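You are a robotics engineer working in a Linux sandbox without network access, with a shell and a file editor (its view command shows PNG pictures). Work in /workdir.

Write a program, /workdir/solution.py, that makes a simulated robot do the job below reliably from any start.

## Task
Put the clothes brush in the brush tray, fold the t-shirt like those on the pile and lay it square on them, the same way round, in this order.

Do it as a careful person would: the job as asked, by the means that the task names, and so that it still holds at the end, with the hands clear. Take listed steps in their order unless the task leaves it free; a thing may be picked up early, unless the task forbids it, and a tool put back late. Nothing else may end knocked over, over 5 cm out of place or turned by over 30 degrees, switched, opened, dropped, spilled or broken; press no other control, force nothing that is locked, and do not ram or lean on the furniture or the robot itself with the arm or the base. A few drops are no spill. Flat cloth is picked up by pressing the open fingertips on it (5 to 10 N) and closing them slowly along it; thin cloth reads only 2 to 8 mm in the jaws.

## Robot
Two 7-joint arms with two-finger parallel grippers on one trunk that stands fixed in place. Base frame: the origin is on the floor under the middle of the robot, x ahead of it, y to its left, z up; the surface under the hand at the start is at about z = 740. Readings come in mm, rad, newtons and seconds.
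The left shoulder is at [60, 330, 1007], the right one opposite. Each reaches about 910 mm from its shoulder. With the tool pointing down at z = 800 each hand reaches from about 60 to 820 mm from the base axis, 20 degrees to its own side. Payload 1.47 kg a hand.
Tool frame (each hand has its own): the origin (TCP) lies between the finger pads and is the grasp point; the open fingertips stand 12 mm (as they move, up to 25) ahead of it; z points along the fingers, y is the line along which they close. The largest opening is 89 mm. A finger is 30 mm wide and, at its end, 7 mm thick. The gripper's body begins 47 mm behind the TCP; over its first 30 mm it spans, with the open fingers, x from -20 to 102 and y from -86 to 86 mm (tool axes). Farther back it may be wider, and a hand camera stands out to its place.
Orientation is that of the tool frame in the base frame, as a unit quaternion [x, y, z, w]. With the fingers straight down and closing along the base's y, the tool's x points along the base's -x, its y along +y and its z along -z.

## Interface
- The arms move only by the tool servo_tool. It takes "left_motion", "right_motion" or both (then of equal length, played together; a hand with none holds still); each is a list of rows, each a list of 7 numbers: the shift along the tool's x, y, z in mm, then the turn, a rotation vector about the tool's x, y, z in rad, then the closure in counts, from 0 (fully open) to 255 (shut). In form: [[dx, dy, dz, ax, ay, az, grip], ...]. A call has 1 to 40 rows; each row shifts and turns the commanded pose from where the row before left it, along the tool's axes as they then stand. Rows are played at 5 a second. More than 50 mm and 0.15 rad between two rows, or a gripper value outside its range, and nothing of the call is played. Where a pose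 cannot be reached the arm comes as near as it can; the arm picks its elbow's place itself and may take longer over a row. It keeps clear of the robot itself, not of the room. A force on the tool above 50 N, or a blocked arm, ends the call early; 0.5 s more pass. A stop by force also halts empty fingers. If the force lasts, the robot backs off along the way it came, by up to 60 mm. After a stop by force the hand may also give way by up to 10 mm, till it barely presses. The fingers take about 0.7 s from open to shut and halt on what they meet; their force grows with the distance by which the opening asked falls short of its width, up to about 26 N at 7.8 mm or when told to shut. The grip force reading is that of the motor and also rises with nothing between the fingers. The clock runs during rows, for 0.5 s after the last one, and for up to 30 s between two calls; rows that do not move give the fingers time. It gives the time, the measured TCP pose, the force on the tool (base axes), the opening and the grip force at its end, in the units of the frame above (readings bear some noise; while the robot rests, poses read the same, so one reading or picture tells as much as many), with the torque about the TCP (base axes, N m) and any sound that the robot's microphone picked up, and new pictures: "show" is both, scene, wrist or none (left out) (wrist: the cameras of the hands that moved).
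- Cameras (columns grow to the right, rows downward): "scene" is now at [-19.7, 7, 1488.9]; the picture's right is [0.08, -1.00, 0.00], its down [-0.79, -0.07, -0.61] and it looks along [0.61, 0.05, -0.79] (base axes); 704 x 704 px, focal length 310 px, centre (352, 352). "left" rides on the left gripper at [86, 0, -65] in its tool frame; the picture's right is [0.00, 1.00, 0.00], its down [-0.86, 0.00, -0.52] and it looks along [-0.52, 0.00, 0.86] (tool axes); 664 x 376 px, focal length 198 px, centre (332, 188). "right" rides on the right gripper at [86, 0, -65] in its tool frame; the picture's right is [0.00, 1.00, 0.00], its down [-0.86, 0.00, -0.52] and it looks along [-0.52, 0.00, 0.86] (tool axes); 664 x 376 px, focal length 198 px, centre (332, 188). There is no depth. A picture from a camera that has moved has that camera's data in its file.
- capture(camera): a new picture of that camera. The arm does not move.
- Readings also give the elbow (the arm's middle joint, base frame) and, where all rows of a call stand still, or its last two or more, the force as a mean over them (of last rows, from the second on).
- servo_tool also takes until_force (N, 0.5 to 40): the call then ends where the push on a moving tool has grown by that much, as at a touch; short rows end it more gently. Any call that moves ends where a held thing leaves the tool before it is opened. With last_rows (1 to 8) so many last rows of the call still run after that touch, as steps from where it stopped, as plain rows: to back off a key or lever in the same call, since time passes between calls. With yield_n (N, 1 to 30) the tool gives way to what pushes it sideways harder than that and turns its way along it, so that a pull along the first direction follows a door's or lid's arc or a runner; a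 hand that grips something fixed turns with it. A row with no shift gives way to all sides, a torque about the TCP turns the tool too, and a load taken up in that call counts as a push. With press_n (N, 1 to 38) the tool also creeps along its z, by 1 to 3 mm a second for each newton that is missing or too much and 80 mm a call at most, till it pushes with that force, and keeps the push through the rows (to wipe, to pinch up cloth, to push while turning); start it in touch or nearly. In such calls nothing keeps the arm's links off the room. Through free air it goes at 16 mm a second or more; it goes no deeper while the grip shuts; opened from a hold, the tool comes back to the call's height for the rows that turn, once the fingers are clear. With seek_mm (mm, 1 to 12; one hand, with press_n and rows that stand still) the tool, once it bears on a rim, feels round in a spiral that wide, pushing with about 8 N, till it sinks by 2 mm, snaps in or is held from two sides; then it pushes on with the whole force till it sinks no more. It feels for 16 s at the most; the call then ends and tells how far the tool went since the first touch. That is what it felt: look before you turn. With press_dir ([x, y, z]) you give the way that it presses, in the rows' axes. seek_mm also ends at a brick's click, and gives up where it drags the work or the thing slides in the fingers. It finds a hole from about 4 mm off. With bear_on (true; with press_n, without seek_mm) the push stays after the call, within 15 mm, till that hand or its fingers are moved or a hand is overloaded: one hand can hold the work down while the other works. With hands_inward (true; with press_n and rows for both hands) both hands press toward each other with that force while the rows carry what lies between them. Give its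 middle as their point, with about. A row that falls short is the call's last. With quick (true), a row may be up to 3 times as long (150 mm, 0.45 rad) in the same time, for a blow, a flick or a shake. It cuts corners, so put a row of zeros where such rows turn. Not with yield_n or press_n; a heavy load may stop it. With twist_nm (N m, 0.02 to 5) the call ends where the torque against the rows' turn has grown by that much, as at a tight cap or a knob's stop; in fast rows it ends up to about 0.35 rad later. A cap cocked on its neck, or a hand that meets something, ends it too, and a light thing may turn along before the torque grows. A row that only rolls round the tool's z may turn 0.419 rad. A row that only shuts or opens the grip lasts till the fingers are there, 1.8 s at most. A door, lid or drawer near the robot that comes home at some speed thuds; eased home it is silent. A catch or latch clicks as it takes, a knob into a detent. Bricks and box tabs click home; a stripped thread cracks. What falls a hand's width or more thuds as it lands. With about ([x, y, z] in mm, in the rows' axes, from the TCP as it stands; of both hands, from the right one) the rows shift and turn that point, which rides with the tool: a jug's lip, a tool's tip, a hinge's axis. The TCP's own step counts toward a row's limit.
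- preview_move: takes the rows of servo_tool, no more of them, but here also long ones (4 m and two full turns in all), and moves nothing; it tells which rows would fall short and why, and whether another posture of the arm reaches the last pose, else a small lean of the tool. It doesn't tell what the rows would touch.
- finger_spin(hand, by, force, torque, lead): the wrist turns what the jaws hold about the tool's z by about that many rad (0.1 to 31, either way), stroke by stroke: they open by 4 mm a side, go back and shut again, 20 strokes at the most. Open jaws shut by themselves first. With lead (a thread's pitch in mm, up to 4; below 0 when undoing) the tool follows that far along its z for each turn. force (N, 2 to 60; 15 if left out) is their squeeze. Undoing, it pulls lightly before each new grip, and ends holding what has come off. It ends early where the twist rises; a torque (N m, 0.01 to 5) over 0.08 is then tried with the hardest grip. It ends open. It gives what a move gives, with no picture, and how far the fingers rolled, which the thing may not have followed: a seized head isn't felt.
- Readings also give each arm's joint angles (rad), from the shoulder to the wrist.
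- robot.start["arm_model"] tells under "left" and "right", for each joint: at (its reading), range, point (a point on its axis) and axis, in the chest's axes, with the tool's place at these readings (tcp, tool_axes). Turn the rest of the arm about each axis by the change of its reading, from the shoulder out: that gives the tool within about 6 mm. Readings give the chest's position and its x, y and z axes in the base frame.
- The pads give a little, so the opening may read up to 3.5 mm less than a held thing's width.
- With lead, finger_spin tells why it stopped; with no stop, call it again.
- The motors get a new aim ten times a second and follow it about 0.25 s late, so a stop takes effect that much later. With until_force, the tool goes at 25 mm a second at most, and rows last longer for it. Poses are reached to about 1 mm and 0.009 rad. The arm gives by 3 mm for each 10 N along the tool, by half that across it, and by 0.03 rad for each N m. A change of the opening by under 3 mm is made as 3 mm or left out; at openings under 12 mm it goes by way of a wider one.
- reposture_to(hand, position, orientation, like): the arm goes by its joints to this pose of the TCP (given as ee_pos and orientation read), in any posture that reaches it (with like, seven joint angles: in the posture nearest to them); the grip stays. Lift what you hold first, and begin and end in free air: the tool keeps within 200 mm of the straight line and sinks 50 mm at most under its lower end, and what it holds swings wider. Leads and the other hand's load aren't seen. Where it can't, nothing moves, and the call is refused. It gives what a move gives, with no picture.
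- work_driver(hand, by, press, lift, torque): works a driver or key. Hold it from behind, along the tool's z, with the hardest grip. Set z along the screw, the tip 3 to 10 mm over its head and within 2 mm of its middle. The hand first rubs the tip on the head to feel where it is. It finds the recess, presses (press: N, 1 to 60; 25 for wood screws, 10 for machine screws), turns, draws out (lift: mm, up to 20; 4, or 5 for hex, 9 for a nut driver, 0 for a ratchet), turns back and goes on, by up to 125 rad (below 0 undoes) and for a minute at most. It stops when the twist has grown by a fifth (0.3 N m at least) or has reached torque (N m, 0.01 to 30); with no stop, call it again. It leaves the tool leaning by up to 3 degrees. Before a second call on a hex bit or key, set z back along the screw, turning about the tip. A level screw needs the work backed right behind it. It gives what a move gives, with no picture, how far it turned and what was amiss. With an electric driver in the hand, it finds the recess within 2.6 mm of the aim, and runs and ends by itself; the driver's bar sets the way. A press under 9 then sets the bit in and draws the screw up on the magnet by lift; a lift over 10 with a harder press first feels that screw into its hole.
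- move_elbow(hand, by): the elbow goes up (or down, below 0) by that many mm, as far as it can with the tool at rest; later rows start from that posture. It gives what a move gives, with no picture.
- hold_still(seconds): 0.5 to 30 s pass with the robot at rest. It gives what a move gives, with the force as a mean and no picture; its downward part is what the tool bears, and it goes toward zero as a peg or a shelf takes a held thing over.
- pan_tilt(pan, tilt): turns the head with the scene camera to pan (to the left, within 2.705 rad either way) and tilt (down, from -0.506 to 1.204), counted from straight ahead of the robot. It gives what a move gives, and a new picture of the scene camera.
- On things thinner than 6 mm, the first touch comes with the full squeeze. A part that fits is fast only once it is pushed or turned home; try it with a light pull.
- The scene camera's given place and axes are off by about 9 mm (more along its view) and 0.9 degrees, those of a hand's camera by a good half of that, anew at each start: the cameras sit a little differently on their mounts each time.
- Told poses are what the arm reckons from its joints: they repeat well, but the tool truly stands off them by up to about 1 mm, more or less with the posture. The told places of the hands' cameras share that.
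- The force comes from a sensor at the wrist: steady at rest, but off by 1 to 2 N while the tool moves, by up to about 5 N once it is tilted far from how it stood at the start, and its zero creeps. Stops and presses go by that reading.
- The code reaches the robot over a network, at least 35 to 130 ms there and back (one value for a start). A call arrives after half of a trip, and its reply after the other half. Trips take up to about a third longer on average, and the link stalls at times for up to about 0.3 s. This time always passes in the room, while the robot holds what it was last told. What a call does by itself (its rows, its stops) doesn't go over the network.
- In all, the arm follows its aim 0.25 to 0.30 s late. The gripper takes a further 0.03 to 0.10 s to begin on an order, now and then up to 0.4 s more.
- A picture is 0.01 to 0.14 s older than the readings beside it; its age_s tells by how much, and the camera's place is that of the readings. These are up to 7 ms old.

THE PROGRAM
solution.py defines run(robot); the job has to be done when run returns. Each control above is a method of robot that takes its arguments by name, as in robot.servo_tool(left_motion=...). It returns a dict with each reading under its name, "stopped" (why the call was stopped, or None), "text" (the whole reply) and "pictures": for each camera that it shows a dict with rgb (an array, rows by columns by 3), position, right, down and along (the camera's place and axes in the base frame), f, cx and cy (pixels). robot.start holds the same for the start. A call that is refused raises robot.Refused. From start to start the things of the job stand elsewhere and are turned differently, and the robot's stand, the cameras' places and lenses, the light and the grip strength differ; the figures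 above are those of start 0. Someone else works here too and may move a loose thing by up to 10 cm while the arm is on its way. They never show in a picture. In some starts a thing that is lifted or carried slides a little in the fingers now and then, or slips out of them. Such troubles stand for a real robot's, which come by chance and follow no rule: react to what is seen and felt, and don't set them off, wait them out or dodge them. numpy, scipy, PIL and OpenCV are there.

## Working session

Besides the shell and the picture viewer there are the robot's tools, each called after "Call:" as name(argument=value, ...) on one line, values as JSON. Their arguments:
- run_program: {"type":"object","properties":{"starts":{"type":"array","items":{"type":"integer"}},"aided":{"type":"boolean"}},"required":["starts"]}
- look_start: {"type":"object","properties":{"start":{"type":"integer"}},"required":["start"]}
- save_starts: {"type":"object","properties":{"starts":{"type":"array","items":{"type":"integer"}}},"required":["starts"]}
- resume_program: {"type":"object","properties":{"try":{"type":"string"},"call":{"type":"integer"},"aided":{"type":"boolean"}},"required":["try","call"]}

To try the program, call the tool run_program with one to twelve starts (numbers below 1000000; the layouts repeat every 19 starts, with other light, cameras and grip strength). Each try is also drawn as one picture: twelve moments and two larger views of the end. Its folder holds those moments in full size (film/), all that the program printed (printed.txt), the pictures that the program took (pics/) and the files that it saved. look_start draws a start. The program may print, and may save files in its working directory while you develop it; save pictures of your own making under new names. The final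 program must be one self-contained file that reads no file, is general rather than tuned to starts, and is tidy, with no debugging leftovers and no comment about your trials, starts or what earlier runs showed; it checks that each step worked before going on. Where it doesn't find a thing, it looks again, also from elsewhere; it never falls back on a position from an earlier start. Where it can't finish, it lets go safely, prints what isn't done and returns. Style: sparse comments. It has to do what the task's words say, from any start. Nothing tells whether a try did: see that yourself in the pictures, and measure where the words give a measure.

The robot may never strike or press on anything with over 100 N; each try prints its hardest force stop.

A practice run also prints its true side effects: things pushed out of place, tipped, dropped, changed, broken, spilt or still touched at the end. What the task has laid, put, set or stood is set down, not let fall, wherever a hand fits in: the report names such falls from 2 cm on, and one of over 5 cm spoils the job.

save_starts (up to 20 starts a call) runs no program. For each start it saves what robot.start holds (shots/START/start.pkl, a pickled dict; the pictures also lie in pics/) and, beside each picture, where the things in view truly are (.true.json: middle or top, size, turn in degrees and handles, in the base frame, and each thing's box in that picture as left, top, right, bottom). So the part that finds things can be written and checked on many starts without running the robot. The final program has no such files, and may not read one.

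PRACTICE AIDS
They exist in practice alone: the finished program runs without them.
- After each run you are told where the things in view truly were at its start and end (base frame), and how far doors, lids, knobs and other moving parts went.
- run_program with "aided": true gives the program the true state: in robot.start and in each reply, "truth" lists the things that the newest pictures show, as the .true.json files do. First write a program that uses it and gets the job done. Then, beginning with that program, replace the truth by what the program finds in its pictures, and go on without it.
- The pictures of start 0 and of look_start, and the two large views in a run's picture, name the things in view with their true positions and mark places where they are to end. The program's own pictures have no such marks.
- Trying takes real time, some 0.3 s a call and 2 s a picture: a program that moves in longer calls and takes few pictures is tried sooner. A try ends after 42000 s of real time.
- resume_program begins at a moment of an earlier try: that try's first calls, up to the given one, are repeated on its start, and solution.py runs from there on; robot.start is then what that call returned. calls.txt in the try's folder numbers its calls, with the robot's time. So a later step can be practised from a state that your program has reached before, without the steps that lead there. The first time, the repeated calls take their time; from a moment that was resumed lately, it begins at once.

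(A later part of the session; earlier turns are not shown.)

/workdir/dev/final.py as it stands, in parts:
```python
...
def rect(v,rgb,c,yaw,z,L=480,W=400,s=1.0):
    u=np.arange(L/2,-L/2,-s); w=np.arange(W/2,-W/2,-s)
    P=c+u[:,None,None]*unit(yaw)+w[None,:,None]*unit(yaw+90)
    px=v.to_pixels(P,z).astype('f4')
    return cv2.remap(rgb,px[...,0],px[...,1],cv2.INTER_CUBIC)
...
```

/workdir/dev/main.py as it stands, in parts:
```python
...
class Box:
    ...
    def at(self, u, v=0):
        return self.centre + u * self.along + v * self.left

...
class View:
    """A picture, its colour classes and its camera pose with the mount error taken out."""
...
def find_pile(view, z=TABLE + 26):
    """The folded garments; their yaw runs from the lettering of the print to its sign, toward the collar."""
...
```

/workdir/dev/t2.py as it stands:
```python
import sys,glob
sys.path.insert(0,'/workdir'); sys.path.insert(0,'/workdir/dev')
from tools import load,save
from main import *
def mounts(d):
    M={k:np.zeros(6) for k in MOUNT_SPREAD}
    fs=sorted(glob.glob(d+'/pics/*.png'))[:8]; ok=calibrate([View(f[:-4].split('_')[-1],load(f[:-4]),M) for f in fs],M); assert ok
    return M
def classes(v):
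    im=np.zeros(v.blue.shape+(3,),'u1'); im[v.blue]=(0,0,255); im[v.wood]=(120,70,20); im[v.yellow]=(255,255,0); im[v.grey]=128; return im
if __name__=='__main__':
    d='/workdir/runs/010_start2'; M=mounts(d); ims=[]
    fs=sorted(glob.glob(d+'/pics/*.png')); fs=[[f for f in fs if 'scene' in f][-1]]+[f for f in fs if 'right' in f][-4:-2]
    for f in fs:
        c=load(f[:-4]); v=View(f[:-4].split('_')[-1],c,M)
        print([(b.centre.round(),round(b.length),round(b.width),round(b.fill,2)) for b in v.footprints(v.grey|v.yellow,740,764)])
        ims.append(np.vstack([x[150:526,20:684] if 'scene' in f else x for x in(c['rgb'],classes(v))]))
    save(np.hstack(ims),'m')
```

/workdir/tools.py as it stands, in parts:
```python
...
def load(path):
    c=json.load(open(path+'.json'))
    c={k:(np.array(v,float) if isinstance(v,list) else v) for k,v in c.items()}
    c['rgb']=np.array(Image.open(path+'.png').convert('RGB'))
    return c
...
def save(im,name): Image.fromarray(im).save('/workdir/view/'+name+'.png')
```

Call:
run_program(starts=[236,237,238,239,240,241,242,243,244,245,246,247], aided=false)

```text
start 236: the program ran to its end; ended at 304 s after 149 calls; force stops 0; side effects: none; picture: runs/023_start236/film.png
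truly, at the start (base frame, mm): clothes brush middle [552.0, 560.0, 756.0], turned 1.0 degrees; brush tray top [772.0, -346.0, 744.0], turned -126.0 degrees; blue t-shirt middle [565.0, 170.0, 742.0], its own corners (two of the hem, then the upper outer ends) [[198.0, -79.0, 742.0], [198.0, 419.0, 742.0], [748.0, 532.0, 741.0], [747.0, -192.0, 741.0]], the middle of its top edge [878.0, 170.0, 742.0], 100% lying open; folded blue t-shirt middle [391.0, -322.0, 769.0], turned -89.0 degrees; folded blue t-shirt middle [397.0, -318.0, 749.0], turned -91.0 degrees
truly, at the end (base frame, mm): clothes brush middle [775.0, -346.0, 760.0], turned -127.0 degrees; brush tray top [772.0, -346.0, 744.0], turned -126.0 degrees; blue t-shirt middle [372.0, -322.0, 795.0], its own corners (two of the hem, then the upper outer ends) [[480.0, -277.0, 784.0], [466.0, -384.0, 783.0], [448.0, -307.0, 780.0], [466.0, -318.0, 799.0]], the middle of its top edge [577.0, -309.0, 780.0], 30% lying open; folded blue t-shirt middle [391.0, -322.0, 769.0], turned -89.0 degrees; folded blue t-shirt middle [397.0, -318.0, 749.0], turned -91.0 degrees
Edges beyond those of the pile (collar, fold, left, right): 9, 12, -3, -6 mm
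Over the size of the pile (mean length, width): 23, -6 mm; sticking out: 4 mm
Done: the brush is in the tray and the folded shirt lies on the pile.

start 237: the program ran to its end; ended at 308 s after 149 calls; force stops 0; side effects: none; picture: runs/023_start237/film.png
truly, at the start (base frame, mm): clothes brush middle [416.0, 485.0, 756.0], turned 19.0 degrees; brush tray top [732.0, -372.0, 744.0], turned -111.0 degrees; blue t-shirt middle [565.0, 170.0, 742.0], its own corners (two of the hem, then the upper outer ends) [[198.0, -79.0, 742.0], [198.0, 419.0, 742.0], [748.0, 532.0, 741.0], [747.0, -192.0, 741.0]], the middle of its top edge [878.0, 170.0, 742.0], 100% lying open; folded blue t-shirt middle [391.0, -322.0, 769.0], turned -89.0 degrees; folded blue t-shirt middle [397.0, -318.0, 749.0], turned -91.0 degrees
truly, at the end (base frame, mm): clothes brush middle [734.0, -375.0, 760.0], turned -111.0 degrees; brush tray top [732.0, -372.0, 744.0], turned -111.0 degrees; blue t-shirt middle [374.0, -322.0, 795.0], its own corners (two of the hem, then the upper outer ends) [[502.0, -237.0, 787.0], [505.0, -402.0, 793.0], [440.0, -312.0, 784.0], [468.0, -316.0, 804.0]], the middle of its top edge [562.0, -322.0, 781.0], 28% lying open; folded blue t-shirt middle [391.0, -322.0, 769.0], turned -89.0 degrees; folded blue t-shirt middle [397.0, -318.0, 749.0], turned -91.0 degrees
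Edges beyond those of the pile (collar, fold, left, right): 3, 7, -0, 3 mm
Over the size of the pile (mean length, width): 2, -2 mm; sticking out: 5 mm
Done: the brush is in the tray and the folded shirt lies on the pile.

start 238: the program ran to its end; ended at 316 s after 149 calls; force stops 0; side effects: none; picture: runs/023_start238/film.png
truly, at the start (base frame, mm): clothes brush middle [487.0, 500.0, 756.0], turned -23.0 degrees; brush tray top [684.0, -395.0, 744.0], turned -82.0 degrees; blue t-shirt middle [565.0, 120.0, 742.0], its own corners (two of the hem, then the upper outer ends) [[198.0, -129.0, 742.0], [198.0, 369.0, 742.0], [748.0, 482.0, 741.0], [747.0, -242.0, 741.0]], the middle of its top edge [878.0, 120.0, 742.0], 100% lying open; folded blue t-shirt middle [391.0, -372.0, 769.0], turned -89.0 degrees; folded blue t-shirt middle [397.0, -368.0, 749.0], turned -91.0 degrees
truly, at the end (base frame, mm): clothes brush middle [685.0, -396.0, 760.0], turned -82.0 degrees; brush tray top [684.0, -395.0, 744.0], turned -82.0 degrees; blue t-shirt middle [376.0, -377.0, 794.0], its own corners (two of the hem, then the upper outer ends) [[485.0, -330.0, 786.0], [485.0, -432.0, 793.0], [455.0, -336.0, 793.0], [470.0, -398.0, 800.0]], the middle of its top edge [569.0, -390.0, 781.0], 29% lying open; folded blue t-shirt middle [391.0, -372.0, 769.0], turned -89.0 degrees; folded blue t-shirt middle [397.0, -368.0, 749.0], turned -91.0 degrees
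Edges beyond those of the pile (collar, fold, left, right): 9, 6, -9, 4 mm
Over the size of the pile (mean length, width): 12, -8 mm; sticking out: 3 mm
Done: the brush is in the tray and the folded shirt lies on the pile.

start 239: the program ran to its end; ended at 311 s after 149 calls; force stops 0; side effects: none; picture: runs/023_start239/film.png
truly, at the start (base frame, mm): clothes brush middle [540.0, 541.0, 756.0], turned -121.0 degrees; brush tray top [697.0, -428.0, 744.0], turned -75.0 degrees; blue t-shirt middle [565.0, 70.0, 742.0], its own corners (two of the hem, then the upper outer ends) [[198.0, -179.0, 742.0], [198.0, 319.0, 742.0], [748.0, 432.0, 741.0], [747.0, -292.0, 741.0]], the middle of its top edge [878.0, 70.0, 742.0], 100% lying open; folded blue t-shirt middle [391.0, -422.0, 769.0], turned -89.0 degrees; folded blue t-shirt middle [397.0, -418.0, 749.0], turned -91.0 degrees
truly, at the end (base frame, mm): clothes brush middle [696.0, -428.0, 760.0], turned 104.0 degrees; brush tray top [697.0, -428.0, 744.0], turned -75.0 degrees; blue t-shirt middle [374.0, -426.0, 794.0], its own corners (two of the hem, then the upper outer ends) [[486.0, -382.0, 791.0], [491.0, -497.0, 785.0], [463.0, -406.0, 793.0], [474.0, -421.0, 805.0]], the middle of its top edge [568.0, -428.0, 781.0], 29% lying open; folded blue t-shirt middle [391.0, -422.0, 769.0], turned -89.0 degrees; folded blue t-shirt middle [397.0, -418.0, 749.0], turned -91.0 degrees
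Edges beyond those of the pile (collar, fold, left, right): 7, 7, -2, 3 mm
Over the size of the pile (mean length, width): 12, -5 mm; sticking out: 5 mm
Done: the brush is in the tray and the folded shirt lies on the pile.

start 240: the program ran to its end; ended at 310 s after 149 calls; force stops 0; side effects: none; picture: runs/023_start240/film.png
truly, at the start (base frame, mm): clothes brush middle [476.0, 476.0, 756.0], turned -1.0 degrees; brush tray top [757.0, -384.0, 744.0], turned -75.0 degrees; blue t-shirt middle [565.0, 170.0, 742.0], its own corners (two of the hem, then the upper outer ends) [[198.0, -79.0, 742.0], [198.0, 419.0, 742.0], [748.0, 532.0, 741.0], [747.0, -192.0, 741.0]], the middle of its top edge [878.0, 170.0, 742.0], 100% lying open; folded blue t-shirt middle [391.0, -322.0, 769.0], turned -89.0 degrees; folded blue t-shirt middle [397.0, -318.0, 749.0], turned -91.0 degrees
truly, at the end (base frame, mm): clothes brush middle [759.0, -385.0, 760.0], turned -75.0 degrees; brush tray top [757.0, -384.0, 744.0], turned -75.0 degrees; blue t-shirt middle [381.0, -327.0, 794.0], its own corners (two of the hem, then the upper outer ends) [[504.0, -233.0, 783.0], [511.0, -379.0, 785.0], [460.0, -310.0, 794.0], [483.0, -345.0, 797.0]], the middle of its top edge [577.0, -345.0, 780.0], 29% lying open; folded blue t-shirt middle [391.0, -322.0, 769.0], turned -89.0 degrees; folded blue t-shirt middle [397.0, -318.0, 749.0], turned -91.0 degrees
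Edges beyond those of the pile (collar, fold, left, right): 5, 2, 1, 5 mm
Over the size of the pile (mean length, width): -2, 8 mm; sticking out: 13 mm
Done: the brush is in the tray and the folded shirt lies on the pile.

start 241: the program ran to its end; ended at 365 s after 181 calls; force stops 0; side effects: none; picture: runs/023_start241/film.png
truly, at the start (base frame, mm): clothes brush middle [338.0, 502.0, 756.0], turned 176.0 degrees; brush tray top [708.0, -484.0, 744.0], turned -84.0 degrees; blue t-shirt middle [565.0, 70.0, 742.0], its own corners (two of the hem, then the upper outer ends) [[198.0, -179.0, 742.0], [198.0, 319.0, 742.0], [748.0, 432.0, 741.0], [747.0, -292.0, 741.0]], the middle of its top edge [878.0, 70.0, 742.0], 100% lying open; folded blue t-shirt middle [391.0, -422.0, 769.0], turned -89.0 degrees; folded blue t-shirt middle [397.0, -418.0, 749.0], turned -91.0 degrees
truly, at the end (base frame, mm): clothes brush middle [710.0, -485.0, 760.0], turned 96.0 degrees; brush tray top [708.0, -484.0, 744.0], turned -84.0 degrees; blue t-shirt middle [374.0, -426.0, 794.0], its own corners (two of the hem, then the upper outer ends) [[492.0, -340.0, 788.0], [490.0, -489.0, 788.0], [443.0, -421.0, 794.0], [473.0, -433.0, 799.0]], the middle of its top edge [569.0, -426.0, 781.0], 30% lying open; folded blue t-shirt middle [391.0, -422.0, 769.0], turned -89.0 degrees; folded blue t-shirt middle [397.0, -418.0, 749.0], turned -91.0 degrees
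Edges beyond those of the pile (collar, fold, left, right): 8, 11, -1, -2 mm
Over the size of the pile (mean length, width): 12, -1 mm; sticking out: 8 mm
Done: the brush is in the tray and the folded shirt lies on the pile.

start 242: the program ran to its end; ended at 315 s after 149 calls; force stops 0; side effects: none; picture: runs/023_start242/film.png
truly, at the start (base frame, mm): clothes brush middle [353.0, 588.0, 756.0], turned 2.0 degrees; brush tray top [742.0, -322.0, 744.0], turned -114.0 degrees; blue t-shirt middle [565.0, 220.0, 742.0], its own corners (two of the hem, then the upper outer ends) [[198.0, -29.0, 742.0], [198.0, 469.0, 742.0], [748.0, 582.0, 741.0], [747.0, -142.0, 741.0]], the middle of its top edge [878.0, 220.0, 742.0], 100% lying open; folded blue t-shirt middle [388.0, -267.0, 769.0], turned -89.0 degrees; folded blue t-shirt middle [393.0, -263.0, 749.0], turned -92.0 degrees
truly, at the end (base frame, mm): clothes brush middle [744.0, -325.0, 760.0], turned -114.0 degrees; brush tray top [742.0, -322.0, 744.0], turned -114.0 degrees; blue t-shirt middle [367.0, -272.0, 794.0], its own corners (two of the hem, then the upper outer ends) [[467.0, -208.0, 784.0], [477.0, -366.0, 784.0], [439.0, -286.0, 792.0], [489.0, -252.0, 783.0]], the middle of its top edge [559.0, -272.0, 781.0], 30% lying open; folded blue t-shirt middle [388.0, -267.0, 769.0], turned -89.0 degrees; folded blue t-shirt middle [393.0, -263.0, 749.0], turned -92.0 degrees
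Edges beyond those of the pile (collar, fold, left, right): 4, 14, -5, 7 mm
Over the size of the pile (mean length, width): 10, 2 mm; sticking out: 7 mm
Done: the brush is in the tray and the folded shirt lies on the pile.

start 243: the program ran to its end; ended at 353 s after 181 calls; force stops 0; side effects: none; picture: runs/023_start243/film.png
truly, at the start (base frame, mm): clothes brush middle [480.0, 621.0, 756.0], turned -11.0 degrees; brush tray top [695.0, -362.0, 744.0], turned -77.0 degrees; blue t-shirt middle [565.0, 170.0, 742.0], its own corners (two of the hem, then the upper outer ends) [[198.0, -79.0, 742.0], [198.0, 419.0, 742.0], [748.0, 532.0, 741.0], [747.0, -192.0, 741.0]], the middle of its top edge [878.0, 170.0, 742.0], 100% lying open; folded blue t-shirt middle [391.0, -322.0, 769.0], turned -89.0 degrees; folded blue t-shirt middle [397.0, -318.0, 749.0], turned -91.0 degrees
truly, at the end (base frame, mm): clothes brush middle [697.0, -365.0, 760.0], turned -77.0 degrees; brush tray top [695.0, -362.0, 744.0], turned -77.0 degrees; blue t-shirt middle [374.0, -327.0, 796.0], its own corners (two of the hem, then the upper outer ends) [[483.0, -272.0, 790.0], [493.0, -391.0, 791.0], [433.0, -290.0, 792.0], [471.0, -328.0, 800.0]], the middle of its top edge [556.0, -337.0, 781.0], 28% lying open; folded blue t-shirt middle [391.0, -322.0, 769.0], turned -89.0 degrees; folded blue t-shirt middle [397.0, -318.0, 749.0], turned -91.0 degrees
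Edges beyond those of the pile (collar, fold, left, right): 5, 4, -9, -3 mm
Over the size of the pile (mean length, width): 8, -13 mm; sticking out: 3 mm
Done: the brush is in the tray and the folded shirt lies on the pile.

start 244: the program ran to its end; ended at 313 s after 149 calls; force stops 0; side effects: none; picture: runs/023_start244/film.png
truly, at the start (base frame, mm): clothes brush middle [539.0, 575.0, 756.0], turned 21.0 degrees; brush tray top [721.0, -397.0, 744.0], turned -83.0 degrees; blue t-shirt middle [565.0, 170.0, 742.0], its own corners (two of the hem, then the upper outer ends) [[198.0, -79.0, 742.0], [198.0, 419.0, 742.0], [748.0, 532.0, 741.0], [747.0, -192.0, 741.0]], the middle of its top edge [878.0, 170.0, 742.0], 100% lying open; folded blue t-shirt middle [391.0, -322.0, 769.0], turned -89.0 degrees; folded blue t-shirt middle [397.0, -318.0, 749.0], turned -91.0 degrees
truly, at the end (base frame, mm): clothes brush middle [723.0, -398.0, 760.0], turned -83.0 degrees; brush tray top [721.0, -397.0, 744.0], turned -83.0 degrees; blue t-shirt middle [374.0, -325.0, 793.0], its own corners (two of the hem, then the upper outer ends) [[497.0, -256.0, 786.0], [501.0, -384.0, 797.0], [454.0, -294.0, 796.0], [474.0, -329.0, 810.0]], the middle of its top edge [563.0, -334.0, 781.0], 28% lying open; folded blue t-shirt middle [391.0, -322.0, 769.0], turned -89.0 degrees; folded blue t-shirt middle [397.0, -318.0, 749.0], turned -91.0 degrees
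Edges beyond those of the pile (collar, fold, left, right): 3, 8, -7, -2 mm
Over the size of the pile (mean length, width): 6, -7 mm; sticking out: 7 mm
Done: the brush is in the tray and the folded shirt lies on the pile.

start 245: the program ran to its end; ended at 319 s after 149 calls; force stops 0; side effects: none; picture: runs/023_start245/film.png
truly, at the start (base frame, mm): clothes brush middle [458.0, 537.0, 756.0], turned 20.0 degrees; brush tray top [685.0, -402.0, 744.0], turned -81.0 degrees; blue t-shirt middle [565.0, 170.0, 742.0], its own corners (two of the hem, then the upper outer ends) [[198.0, -79.0, 742.0], [198.0, 419.0, 742.0], [748.0, 532.0, 741.0], [747.0, -192.0, 741.0]], the middle of its top edge [878.0, 170.0, 742.0], 100% lying open; folded blue t-shirt middle [391.0, -322.0, 769.0], turned -89.0 degrees; folded blue t-shirt middle [397.0, -318.0, 749.0], turned -91.0 degrees
truly, at the end (base frame, mm): clothes brush middle [686.0, -404.0, 760.0], turned -81.0 degrees; brush tray top [685.0, -402.0, 744.0], turned -81.0 degrees; blue t-shirt middle [377.0, -326.0, 794.0], its own corners (two of the hem, then the upper outer ends) [[495.0, -254.0, 790.0], [508.0, -400.0, 783.0], [449.0, -298.0, 785.0], [484.0, -315.0, 793.0]], the middle of its top edge [571.0, -333.0, 781.0], 29% lying open; folded blue t-shirt middle [391.0, -322.0, 769.0], turned -89.0 degrees; folded blue t-shirt middle [397.0, -318.0, 749.0], turned -91.0 degrees
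Edges beyond those of the pile (collar, fold, left, right): 11, 7, -5, 4 mm
Over the size of the pile (mean length, width): 14, -1 mm; sticking out: 8 mm
Done: the brush is in the tray and the folded shirt lies on the pile.

start 246: the program ran to its end; ended at 323 s after 149 calls; force stops 0; side effects: none; picture: runs/023_start246/film.png
truly, at the start (base frame, mm): clothes brush middle [453.0, 628.0, 756.0], turned -3.0 degrees; brush tray top [717.0, -444.0, 744.0], turned -107.0 degrees; blue t-shirt middle [565.0, 120.0, 742.0], its own corners (two of the hem, then the upper outer ends) [[198.0, -129.0, 742.0], [198.0, 369.0, 742.0], [748.0, 482.0, 741.0], [747.0, -242.0, 741.0]], the middle of its top edge [878.0, 120.0, 742.0], 100% lying open; folded blue t-shirt middle [394.0, -387.0, 769.0], turned -88.0 degrees; folded blue t-shirt middle [398.0, -382.0, 749.0], turned -90.0 degrees
truly, at the end (base frame, mm): clothes brush middle [720.0, -446.0, 760.0], turned -107.0 degrees; brush tray top [717.0, -444.0, 744.0], turned -107.0 degrees; blue t-shirt middle [372.0, -393.0, 794.0], its own corners (two of the hem, then the upper outer ends) [[480.0, -334.0, 790.0], [497.0, -445.0, 786.0], [450.0, -364.0, 784.0], [476.0, -392.0, 799.0]], the middle of its top edge [572.0, -404.0, 781.0], 30% lying open; folded blue t-shirt middle [394.0, -387.0, 769.0], turned -88.0 degrees; folded blue t-shirt middle [398.0, -382.0, 749.0], turned -90.0 degrees
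Edges beyond those of the pile (collar, fold, left, right): 10, 11, -5, 8 mm
Over the size of the pile (mean length, width): 15, -5 mm; sticking out: 5 mm
Done: the brush is in the tray and the folded shirt lies on the pile.

start 247: the program ran to its end; ended at 317 s after 149 calls; force stops 0; side effects: none; picture: runs/023_start247/film.png
truly, at the start (base frame, mm): clothes brush middle [340.0, 405.0, 756.0], turned -20.0 degrees; brush tray top [703.0, -500.0, 744.0], turned -79.0 degrees; blue t-shirt middle [565.0, 70.0, 742.0], its own corners (two of the hem, then the upper outer ends) [[198.0, -179.0, 742.0], [198.0, 319.0, 742.0], [748.0, 432.0, 741.0], [747.0, -292.0, 741.0]], the middle of its top edge [878.0, 70.0, 742.0], 100% lying open; folded blue t-shirt middle [391.0, -422.0, 769.0], turned -89.0 degrees; folded blue t-shirt middle [397.0, -418.0, 749.0], turned -91.0 degrees; brush tray middle [703.0, -500.0, 752.0], turned -79.0 degrees
truly, at the end (base frame, mm): clothes brush middle [704.0, -500.0, 760.0], turned -79.0 degrees; brush tray top [703.0, -500.0, 744.0], turned -79.0 degrees; blue t-shirt middle [374.0, -423.0, 795.0], its own corners (two of the hem, then the upper outer ends) [[483.0, -355.0, 784.0], [490.0, -489.0, 788.0], [464.0, -394.0, 787.0], [468.0, -454.0, 814.0]], the middle of its top edge [572.0, -423.0, 781.0], 29% lying open; folded blue t-shirt middle [391.0, -422.0, 769.0], turned -89.0 degrees; folded blue t-shirt middle [397.0, -418.0, 749.0], turned -91.0 degrees
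Edges beyond those of the pile (collar, fold, left, right): 9, 10, -3, -5 mm
Over the size of the pile (mean length, width): 16, -7 mm; sticking out: 4 mm
Done: the brush is in the tray and the folded shirt lies on the pile.
```

```bash
cd /workdir/dev; md5sum ../solution.py; z=797 python final.py 023 236 237 238 239 240 241 2>&1 | tail -12; cp ../view/m.png ../view/f023a.png; z=797 python final.py 023 242 243 244 245 246 247 2>&1 | tail -12; cp ../view/m.png ../view/f023b.png; cat b8.py
```

```text
68399703682d6d150ce47df51fee878e  ../solution.py
from final import *
T=[]
for run,s,side in (('022',225,1),('021',212,1),('022',233,-1),('022',231,1),('022',228,1)):
    d=f'/workdir/runs/{run}_start{s}'; M=mounts(d)
    fs=sorted(glob.glob(d+'/pics/*right.png'))[1:]
    cands=[f for f in fs if load(f[:-4])['position'][2]>1170 and load(f[:-4])['position'][1]<-200]
    c0,c1=load(cands[0][:-4]),load(cands[-1][:-4]); v0,v1=View('right',c0,M),View('right',c1,M); p=find_pile(v0,766)
    im=rect(v1,c1['rgb'],p.at(0,side*125),p.yaw,797,L=420,W=110,s=1/3)
    im=np.clip((im.astype('f4')-im.mean())*1.5+128,0,255).astype('u1')
    for k in range(0,110,10): cv2.line(im,(k*3,0),(k*3,14),(255,255,255),1)
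    for y in range(150,1260,150):
        for k in range(0,110,5): cv2.line(im,(k*3,y),(k*3,y+(8 if k%10==0 else 4)),(255,255,0),1)
    cv2.putText(im,str(s),(5,35),0,.7,(255,255,255),2); T.append(im)
save(np.hstack(T),'m')
for run,ss in (('021',range(212,224)),('022',range(224,236))):
    for s in ss:
        d=f'/workdir/runs/{run}_start{s}'; M=mounts(d); fs=sorted(glob.glob(d+'/pics/*right.png'))[1:]
        cands=[f for f in fs if load(f[:-4])['position'][2]>1170 and load(f[:-4])['position'][1]<-200]
        l=find_pile(View('right',load(cands[-1][:-4]),M),797); p=find_pile(View('right',load(cands[0][:-4]),M),766); b=Box(l.points,p.yaw)
        r,le=b.sides(np.arange(-150,140,5.)); print(s,'beyond median side L %.0f R %.0f'%(le.max()-np.median(le),np.median(r)-r.min()),end=' | ' if s%3!=1 else '\n')
```

View /workdir/view/f023a.png

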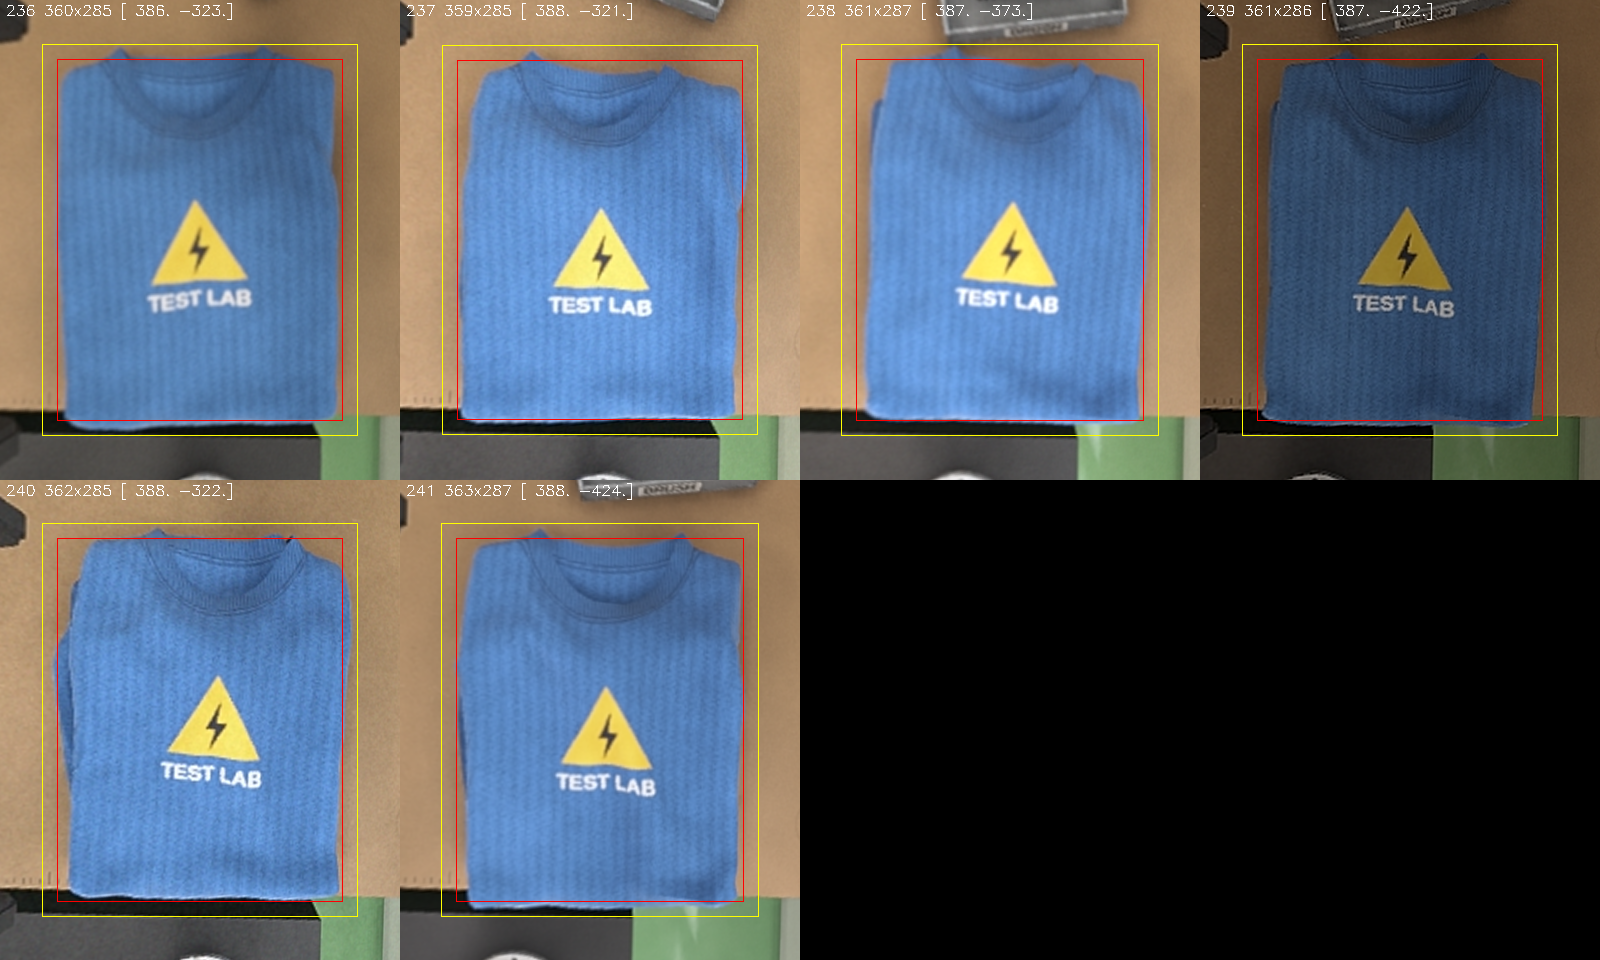

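View /workdir/view/f023b.png

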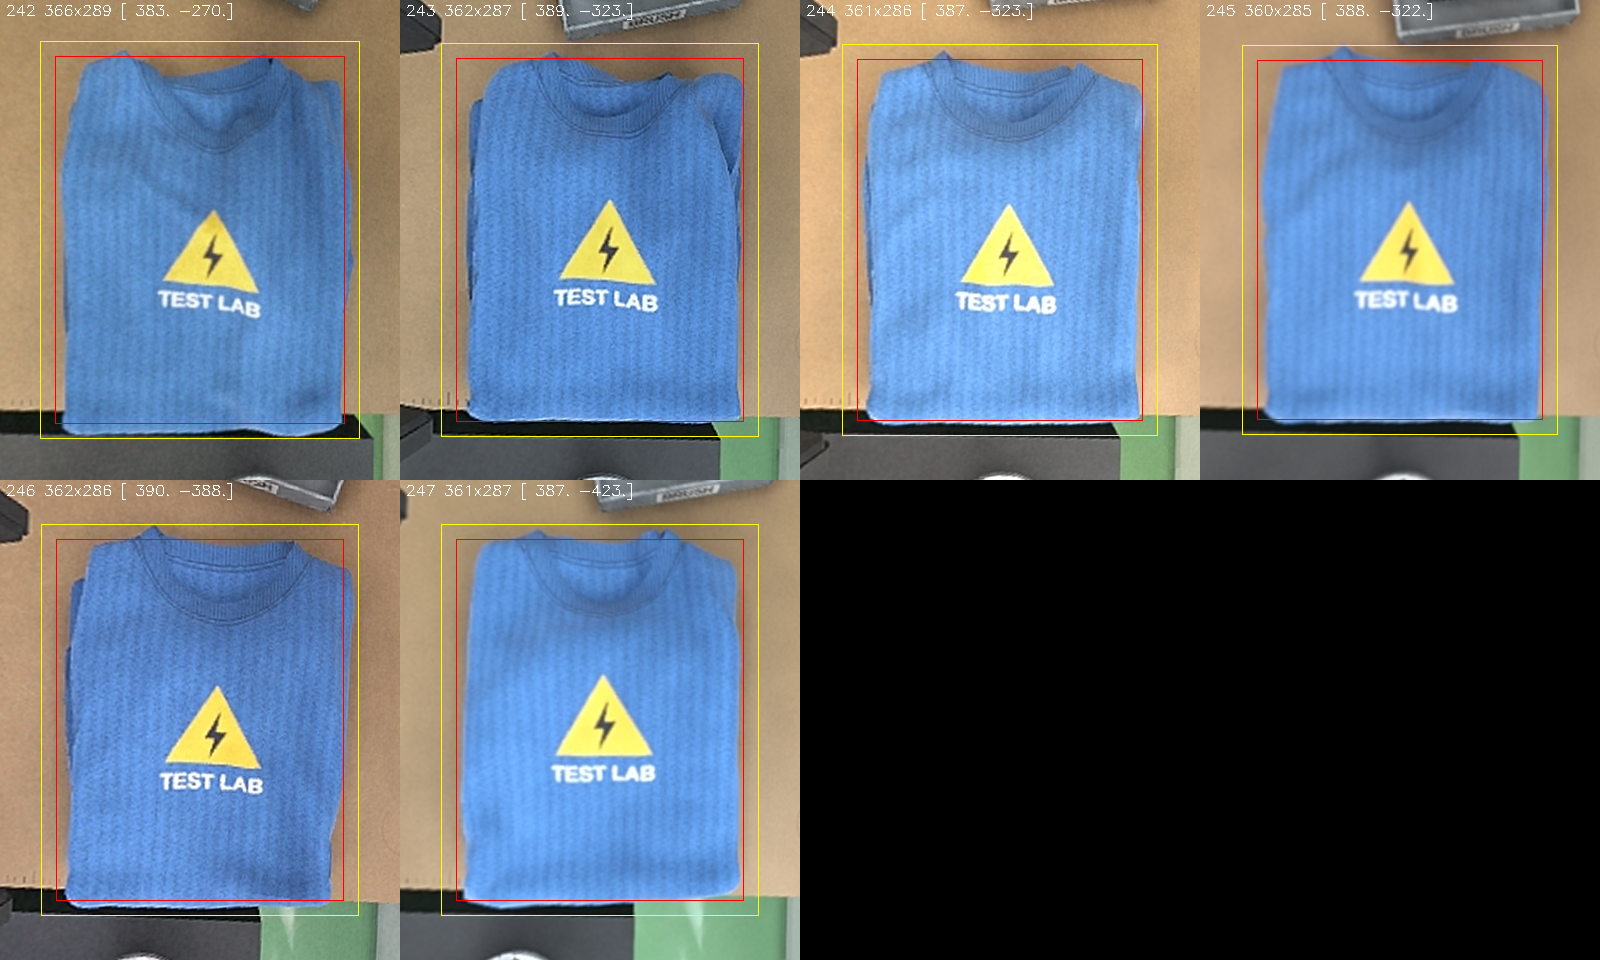

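```bash
cd /workdir/dev; cat > b12.py <<'E'
from final import *
T=[]
for run,s,side in (('023',240,1),('023',246,1),('023',243,1),('023',243,-1),('023',242,-1)):
    d=f'/workdir/runs/{run}_start{s}'; M=mounts(d)
    fs=sorted(glob.glob(d+'/pics/*right.png'))[1:]
    cands=[f for f in fs if load(f[:-4])['position'][2]>1170 and load(f[:-4])['position'][1]<-200]
    c0,c1=load(cands[0][:-4]),load(cands[-1][:-4]); v0,v1=View('right',c0,M),View('right',c1,M); p=find_pile(v0,766)
    im=rect(v1,c1['rgb'],p.at(0,side*125),p.yaw,797,L=420,W=110,s=1/3)
    im=np.clip((im.astype('f4')-im.mean())*1.5+128,0,255).astype('u1')
    for k in range(0,110,10): cv2.line(im,(k*3,0),(k*3,14),(255,255,255),1)
    for y in range(150,1260,150):
        for k in range(0,110,5): cv2.line(im,(k*3,y),(k*3,y+(8 if k%10==0 else 4)),(255,255,0),1)
    cv2.putText(im,str(s),(5,35),0,.7,(255,255,255),2); T.append(im)
save(np.hstack(T),'m')
E
python b12.py; ls /workdir/runs/023_start241 /workdir/runs/023_start241/film; cat /workdir/runs/023_start241/calls.txt | sed -n 15,75p | cut -c1-170
```

```text
/workdir/runs/023_start241:
calls.txt
film
film.png
pics
printed.txt
solution.py

/workdir/runs/023_start241/film:
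00_0s.png
01_24s.png
02_41s.png
03_72s.png
04_85s.png
05_116s.png
06_154s.png
07_210s.png
08_242s.png
09_305s.png
10_347s.png
11_365s.png
15 19.3 s servo_tool
16 21.2 s servo_tool
17 21.3 s capture
18 22.7 s servo_tool
19 22.8 s capture
20 23.8 s servo_tool
21 26.0 s servo_tool
22 27.4 s servo_tool
23 27.5 s capture
24 28.9 s servo_tool
25 30.6 s servo_tool
26 31.9 s servo_tool
27 33.6 s servo_tool
28 33.7 s capture
29 34.7 s servo_tool
30 34.9 s capture
31 35.9 s servo_tool
32 37.8 s servo_tool
33 37.9 s capture
34 39.3 s servo_tool
35 39.4 s capture
36 41.0 s servo_tool
37 43.5 s servo_tool
38 45.3 s servo_tool
39 45.4 s capture
40 50.9 s servo_tool
41 52.7 s servo_tool
42 54.0 s servo_tool
43 55.4 s servo_tool
44 59.8 s servo_tool
45 59.9 s capture
46 60.9 s servo_tool
47 61.0 s capture
48 62.8 s servo_tool
49 66.6 s servo_tool
50 66.8 s capture
51 68.2 s servo_tool
52 68.3 s capture
53 69.8 s servo_tool
54 72.3 s servo_tool
55 74.2 s servo_tool
56 74.3 s capture
57 76.6 s servo_tool
58 78.3 s servo_tool
59 79.5 s servo_tool
60 83.3 s servo_tool
61 83.5 s capture
62 85.3 s servo_tool
63 85.4 s capture
64 86.5 s servo_tool
65 90.6 s servo_tool
66 90.7 s capture
67 92.9 s servo_tool
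68 93.0 s capture
69 94.0 s servo_tool
70 96.5 s servo_tool
71 98.7 s servo_tool
72 98.9 s capture
73 103.8 s servo_tool
74 103.9 s capture
75 104.0 s capture
```

View /workdir/view/m.png

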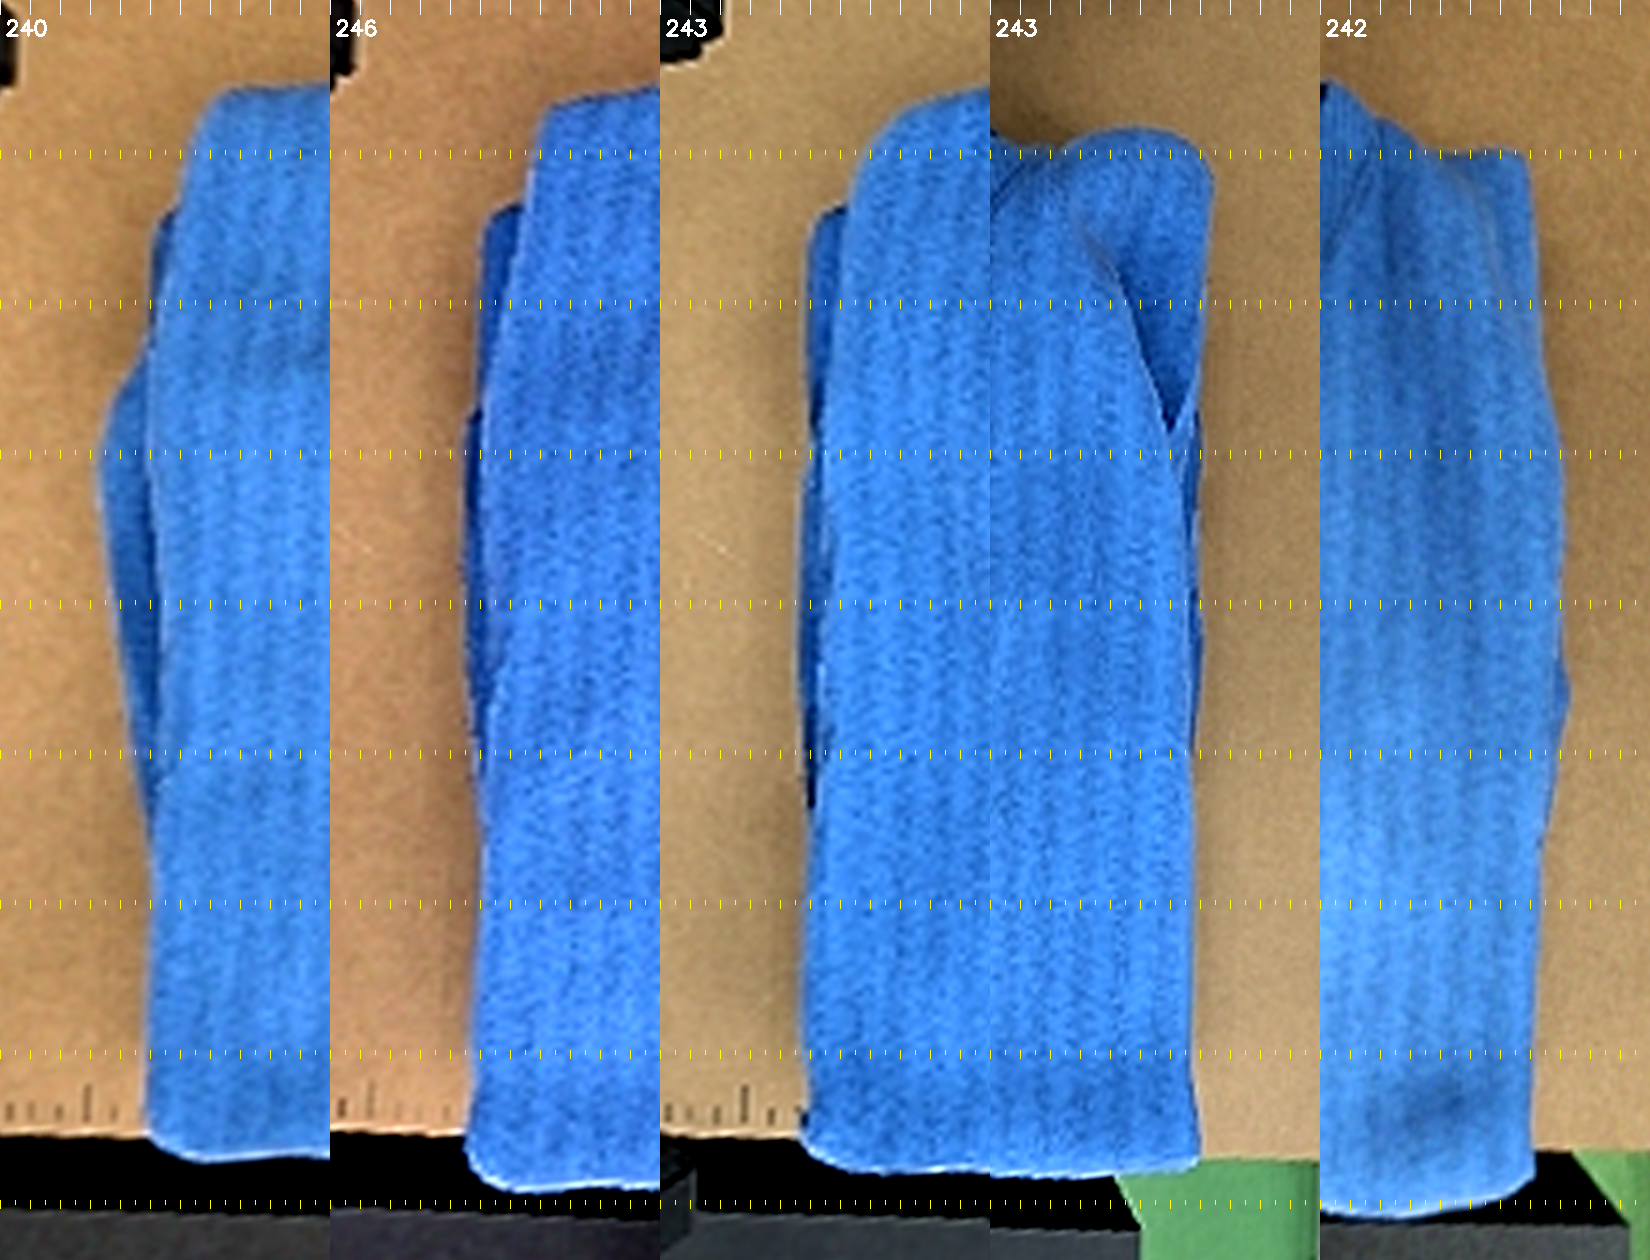

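View /workdir/runs/023_start243/film.png

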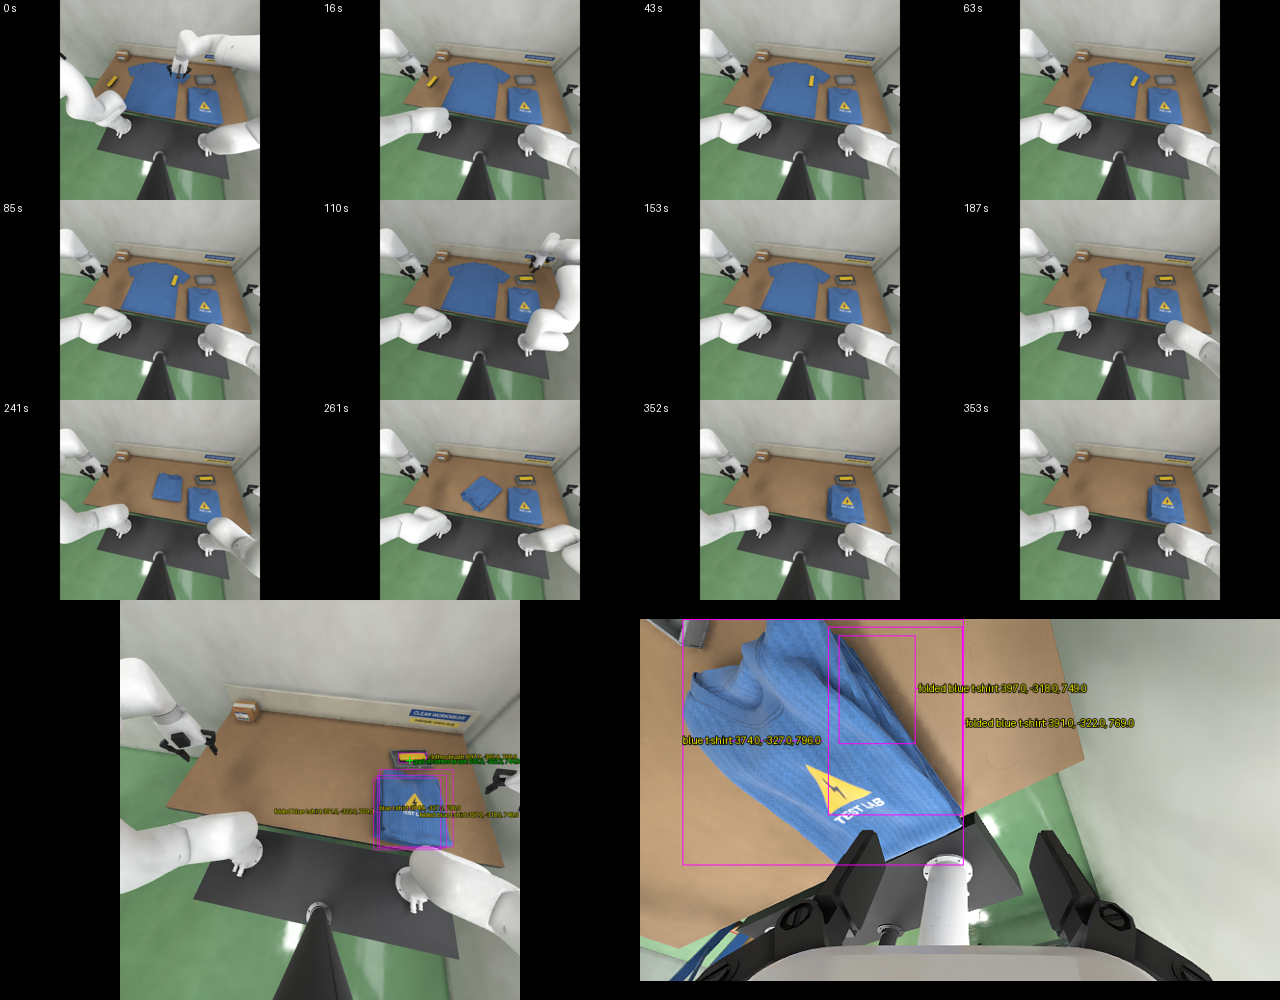

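```bash
cd /workdir; for s in 241 243 240; do echo "== $s"; awk 'NR>=18 && NR<=76 {printf "%s:%s%s ", $1, $2, ($4=="capture"?"c":"")}' runs/023_start$s/calls.txt; echo; done; ls runs/023_start243/pics | grep png | tr '\n' ' '; echo; cat dev/final.py; cat dev/b9.py; cat dev/b11.py
```

```text
== 241
18:22.7 19:22.8c 20:23.8 21:26.0 22:27.4 23:27.5c 24:28.9 25:30.6 26:31.9 27:33.6 28:33.7c 29:34.7 30:34.9c 31:35.9 32:37.8 33:37.9c 34:39.3 35:39.4c 36:41.0 37:43.5 38:45.3 39:45.4c 40:50.9 41:52.7 42:54.0 43:55.4 44:59.8 45:59.9c 46:60.9 47:61.0c 48:62.8 49:66.6 50:66.8c 51:68.2 52:68.3c 53:69.8 54:72.3 55:74.2 56:74.3c 57:76.6 58:78.3 59:79.5 60:83.3 61:83.5c 62:85.3 63:85.4c 64:86.5 65:90.6 66:90.7c 67:92.9 68:93.0c 69:94.0 70:96.5 71:98.7 72:98.9c 73:103.8 74:103.9c 75:104.0c 76:105.5 
== 243
18:21.1 19:21.2c 20:22.1 21:24.5 22:26.3 23:26.4c 24:32.6 25:34.6 26:35.9 27:37.2 28:41.5 29:41.6c 30:43.3 31:43.4c 32:44.4 33:48.0 34:48.1c 35:49.4 36:49.5c 37:50.9 38:53.3 39:55.1 40:55.2c 41:56.7 42:58.4 43:59.5 44:63.3 45:63.4c 46:64.4 47:64.5c 48:65.4 49:69.0 50:69.1c 51:70.4 52:70.5c 53:72.0 54:74.4 55:75.6 56:75.7c 57:77.5 58:79.7 59:80.9 60:84.0 61:84.1c 62:85.0 63:85.1c 64:86.1 65:89.7 66:89.8c 67:91.1 68:91.2c 69:92.1 70:94.5 71:96.2 72:96.3c 73:100.6 74:100.7c 75:100.8c 76:102.8 
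== 240
18:21.6 19:21.6c 20:23.1 21:25.6 22:27.4 23:27.4c 24:32.5 25:34.8 26:36.3 27:38.3 28:42.5 29:42.6c 30:44.4 31:44.5c 32:45.4 33:49.2 34:49.3c 35:50.6 36:50.7c 37:52.2 38:54.4 39:56.2 40:56.3c 41:61.1 42:61.2c 43:61.3c 44:62.6 45:65.7 46:66.9 47:69.0 48:71.9 49:72.0c 50:73.8 51:73.9c 52:74.8 53:74.9c 54:75.9 55:76.0c 56:78.7 57:78.8c 58:111.2 59:111.4c 60:113.7 61:115.1 62:117.2 63:119.6 64:122.2 65:122.3c 66:122.4c 67:124.1 68:126.5 69:128.7 70:132.3 71:134.7 72:135.9 73:137.9 74:142.3 75:142.4c 76:144.5 
000_left.png 000_right.png 000_scene.png 005_left.png 006_right.png 009_left.png 010_right.png 012_scene.png 014_scene.png 016_scene.png 019_left.png 021_left.png 026_left.png 034_scene.png 036_scene.png 039_right.png 042_right.png 047_right.png 053_scene.png 055_scene.png 058_right.png 061_right.png 066_right.png 072_scene.png 074_scene.png 077_right.png 080_right.png 085_right.png 087_right.png 088_right.png 096_scene.png 098_scene.png 100_scene.png 102_scene.png 104_right.png 107_scene.png 114_right.png 115_left.png 126_scene.png 133_left.png 134_right.png 143_scene.png 145_scene.png 149_left.png 150_right.png 155_left.png 160_scene.png 162_scene.png 171_scene.png 173_scene.png 175_right.png 180_scene.png 182_right.png 186_left.png 187_right.png 202_right.png 205_scene.png 207_scene.png 
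import sys,glob,os
sys.path.insert(0,'/workdir'); sys.path.insert(0,'/workdir/dev')
from t2 import *
def rect(v,rgb,c,yaw,z,L=480,W=400,s=1.0):
    u=np.arange(L/2,-L/2,-s); w=np.arange(W/2,-W/2,-s)
    P=c+u[:,None,None]*unit(yaw)+w[None,:,None]*unit(yaw+90)
    px=v.to_pixels(P,z).astype('f4')
    return cv2.remap(rgb,px[...,0],px[...,1],cv2.INTER_CUBIC)
if __name__=='__main__':
    run=sys.argv[1]; tiles=[]
    for s in sys.argv[2:]:
        d=f'/workdir/runs/{run}_start{s}'; M=mounts(d)
        fs=sorted(glob.glob(d+'/pics/*right.png'))[1:]
        cands=[f for f in fs if load(f[:-4])['position'][2]>1170 and load(f[:-4])['position'][1]<-200]
        c0,c1=load(cands[0][:-4]),load(cands[-1][:-4])
        v0,v1=View('right',c0,M),View('right',c1,M)
        p=find_pile(v0,766)
        im=rect(v1,c1['rgb'],p.centre,p.yaw,float(os.environ.get('z',790)))
        for m,col in((0,(255,0,0)),(15,(255,255,0))):
            cv2.rectangle(im,(int(200-p.width/2-m),int(240-p.length/2-m)),(int(200+p.width/2+m),int(240+p.length/2+m)),col,1)
        cv2.putText(im,f'{s} {p.length:.0f}x{p.width:.0f} {p.centre.round()}',(5,15),0,.5,(255,255,255),1)
        tiles.append(im)
    n=4
    while len(tiles)%n: tiles.append(tiles[0]*0)
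    save(np.vstack([np.hstack(tiles[i:i+n]) for i in range(0,len(tiles),n)]),'m')
from final import *
def pack(d,M):
    fs=sorted(glob.glob(d+'/pics/*right.png'))
    f=[f for f in fs if abs(load(f[:-4])['position'][2]-1150)<8 and abs(load(f[:-4])['position'][1]-60)<140][-1]
    c=load(f[:-4]); v=View('right',c,M)
    P=[GRID[p] for p in parts(v.shows(v.blue,754),50000)]; P=max(P,key=lambda p:p[:,1].mean())
    return v,c,garment_box(P,150)
if __name__=='__main__':
    T=[]
    for a in sys.argv[1:]:
        run,s=a.split(':'); d=f'/workdir/runs/{run}_start{s}'; M=mounts(d); v,c,b=pack(d,M)
        im=rect(v,c['rgb'],b.centre,b.yaw,754,L=420,W=340,s=0.85)
        im=np.clip((im.astype('f4')-im.mean())*1.5+128,0,255).astype('u1')
        cv2.line(im,(200,0),(200,500),(255,255,0),1)
        cv2.putText(im,f'{s} {b.length:.0f}x{b.width:.0f}',(5,15),0,.5,(255,255,255),1); T.append(im)
    save(np.vstack([np.hstack(T[i:i+4]) for i in range(0,len(T),4)]),'m')
from b9 import *
R=[]
for run in sys.argv[1:]:
    for d in sorted(glob.glob(f'/workdir/runs/{run}_start*')):
        M=mounts(d); fs=sorted(glob.glob(d+'/pics/*right.png'))[1:]
        cands=[f for f in fs if load(f[:-4])['position'][2]>1170 and load(f[:-4])['position'][1]<-200]
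        if len(cands)<3: continue
        l=find_pile(View('right',load(cands[-1][:-4]),M),800); p=find_pile(View('right',load(cands[0][:-4]),M),766); b=Box(l.points,p.yaw)
        w=np.ptp(b.sides(np.array([-150,-75,0,60,120.])),axis=0)+2; r,le=b.sides(np.arange(-150,140,5.))
        _,_,k=pack(d,M); kw=np.ptp(k.sides(np.array([-150,-75,0,60,120.])),axis=0)+2
        pw=np.ptp(p.sides(np.array([-150,-75,0,60,120.])),axis=0)+2
        R.append([*w,b.width,le.max()-np.median(le),np.median(r)-r.min(),*kw,*pw])
R=np.array(R); np.set_printoptions(precision=0,suppress=True,linewidth=200,floatmode='fixed')
print('n',len(R),' laid w(-150,-75,0,60,120), overall, beyond L, R | package | pile')
for n,f in (('mean',np.mean),('min ',np.min),('max ',np.max)): print(n,f(R,axis=0))
```

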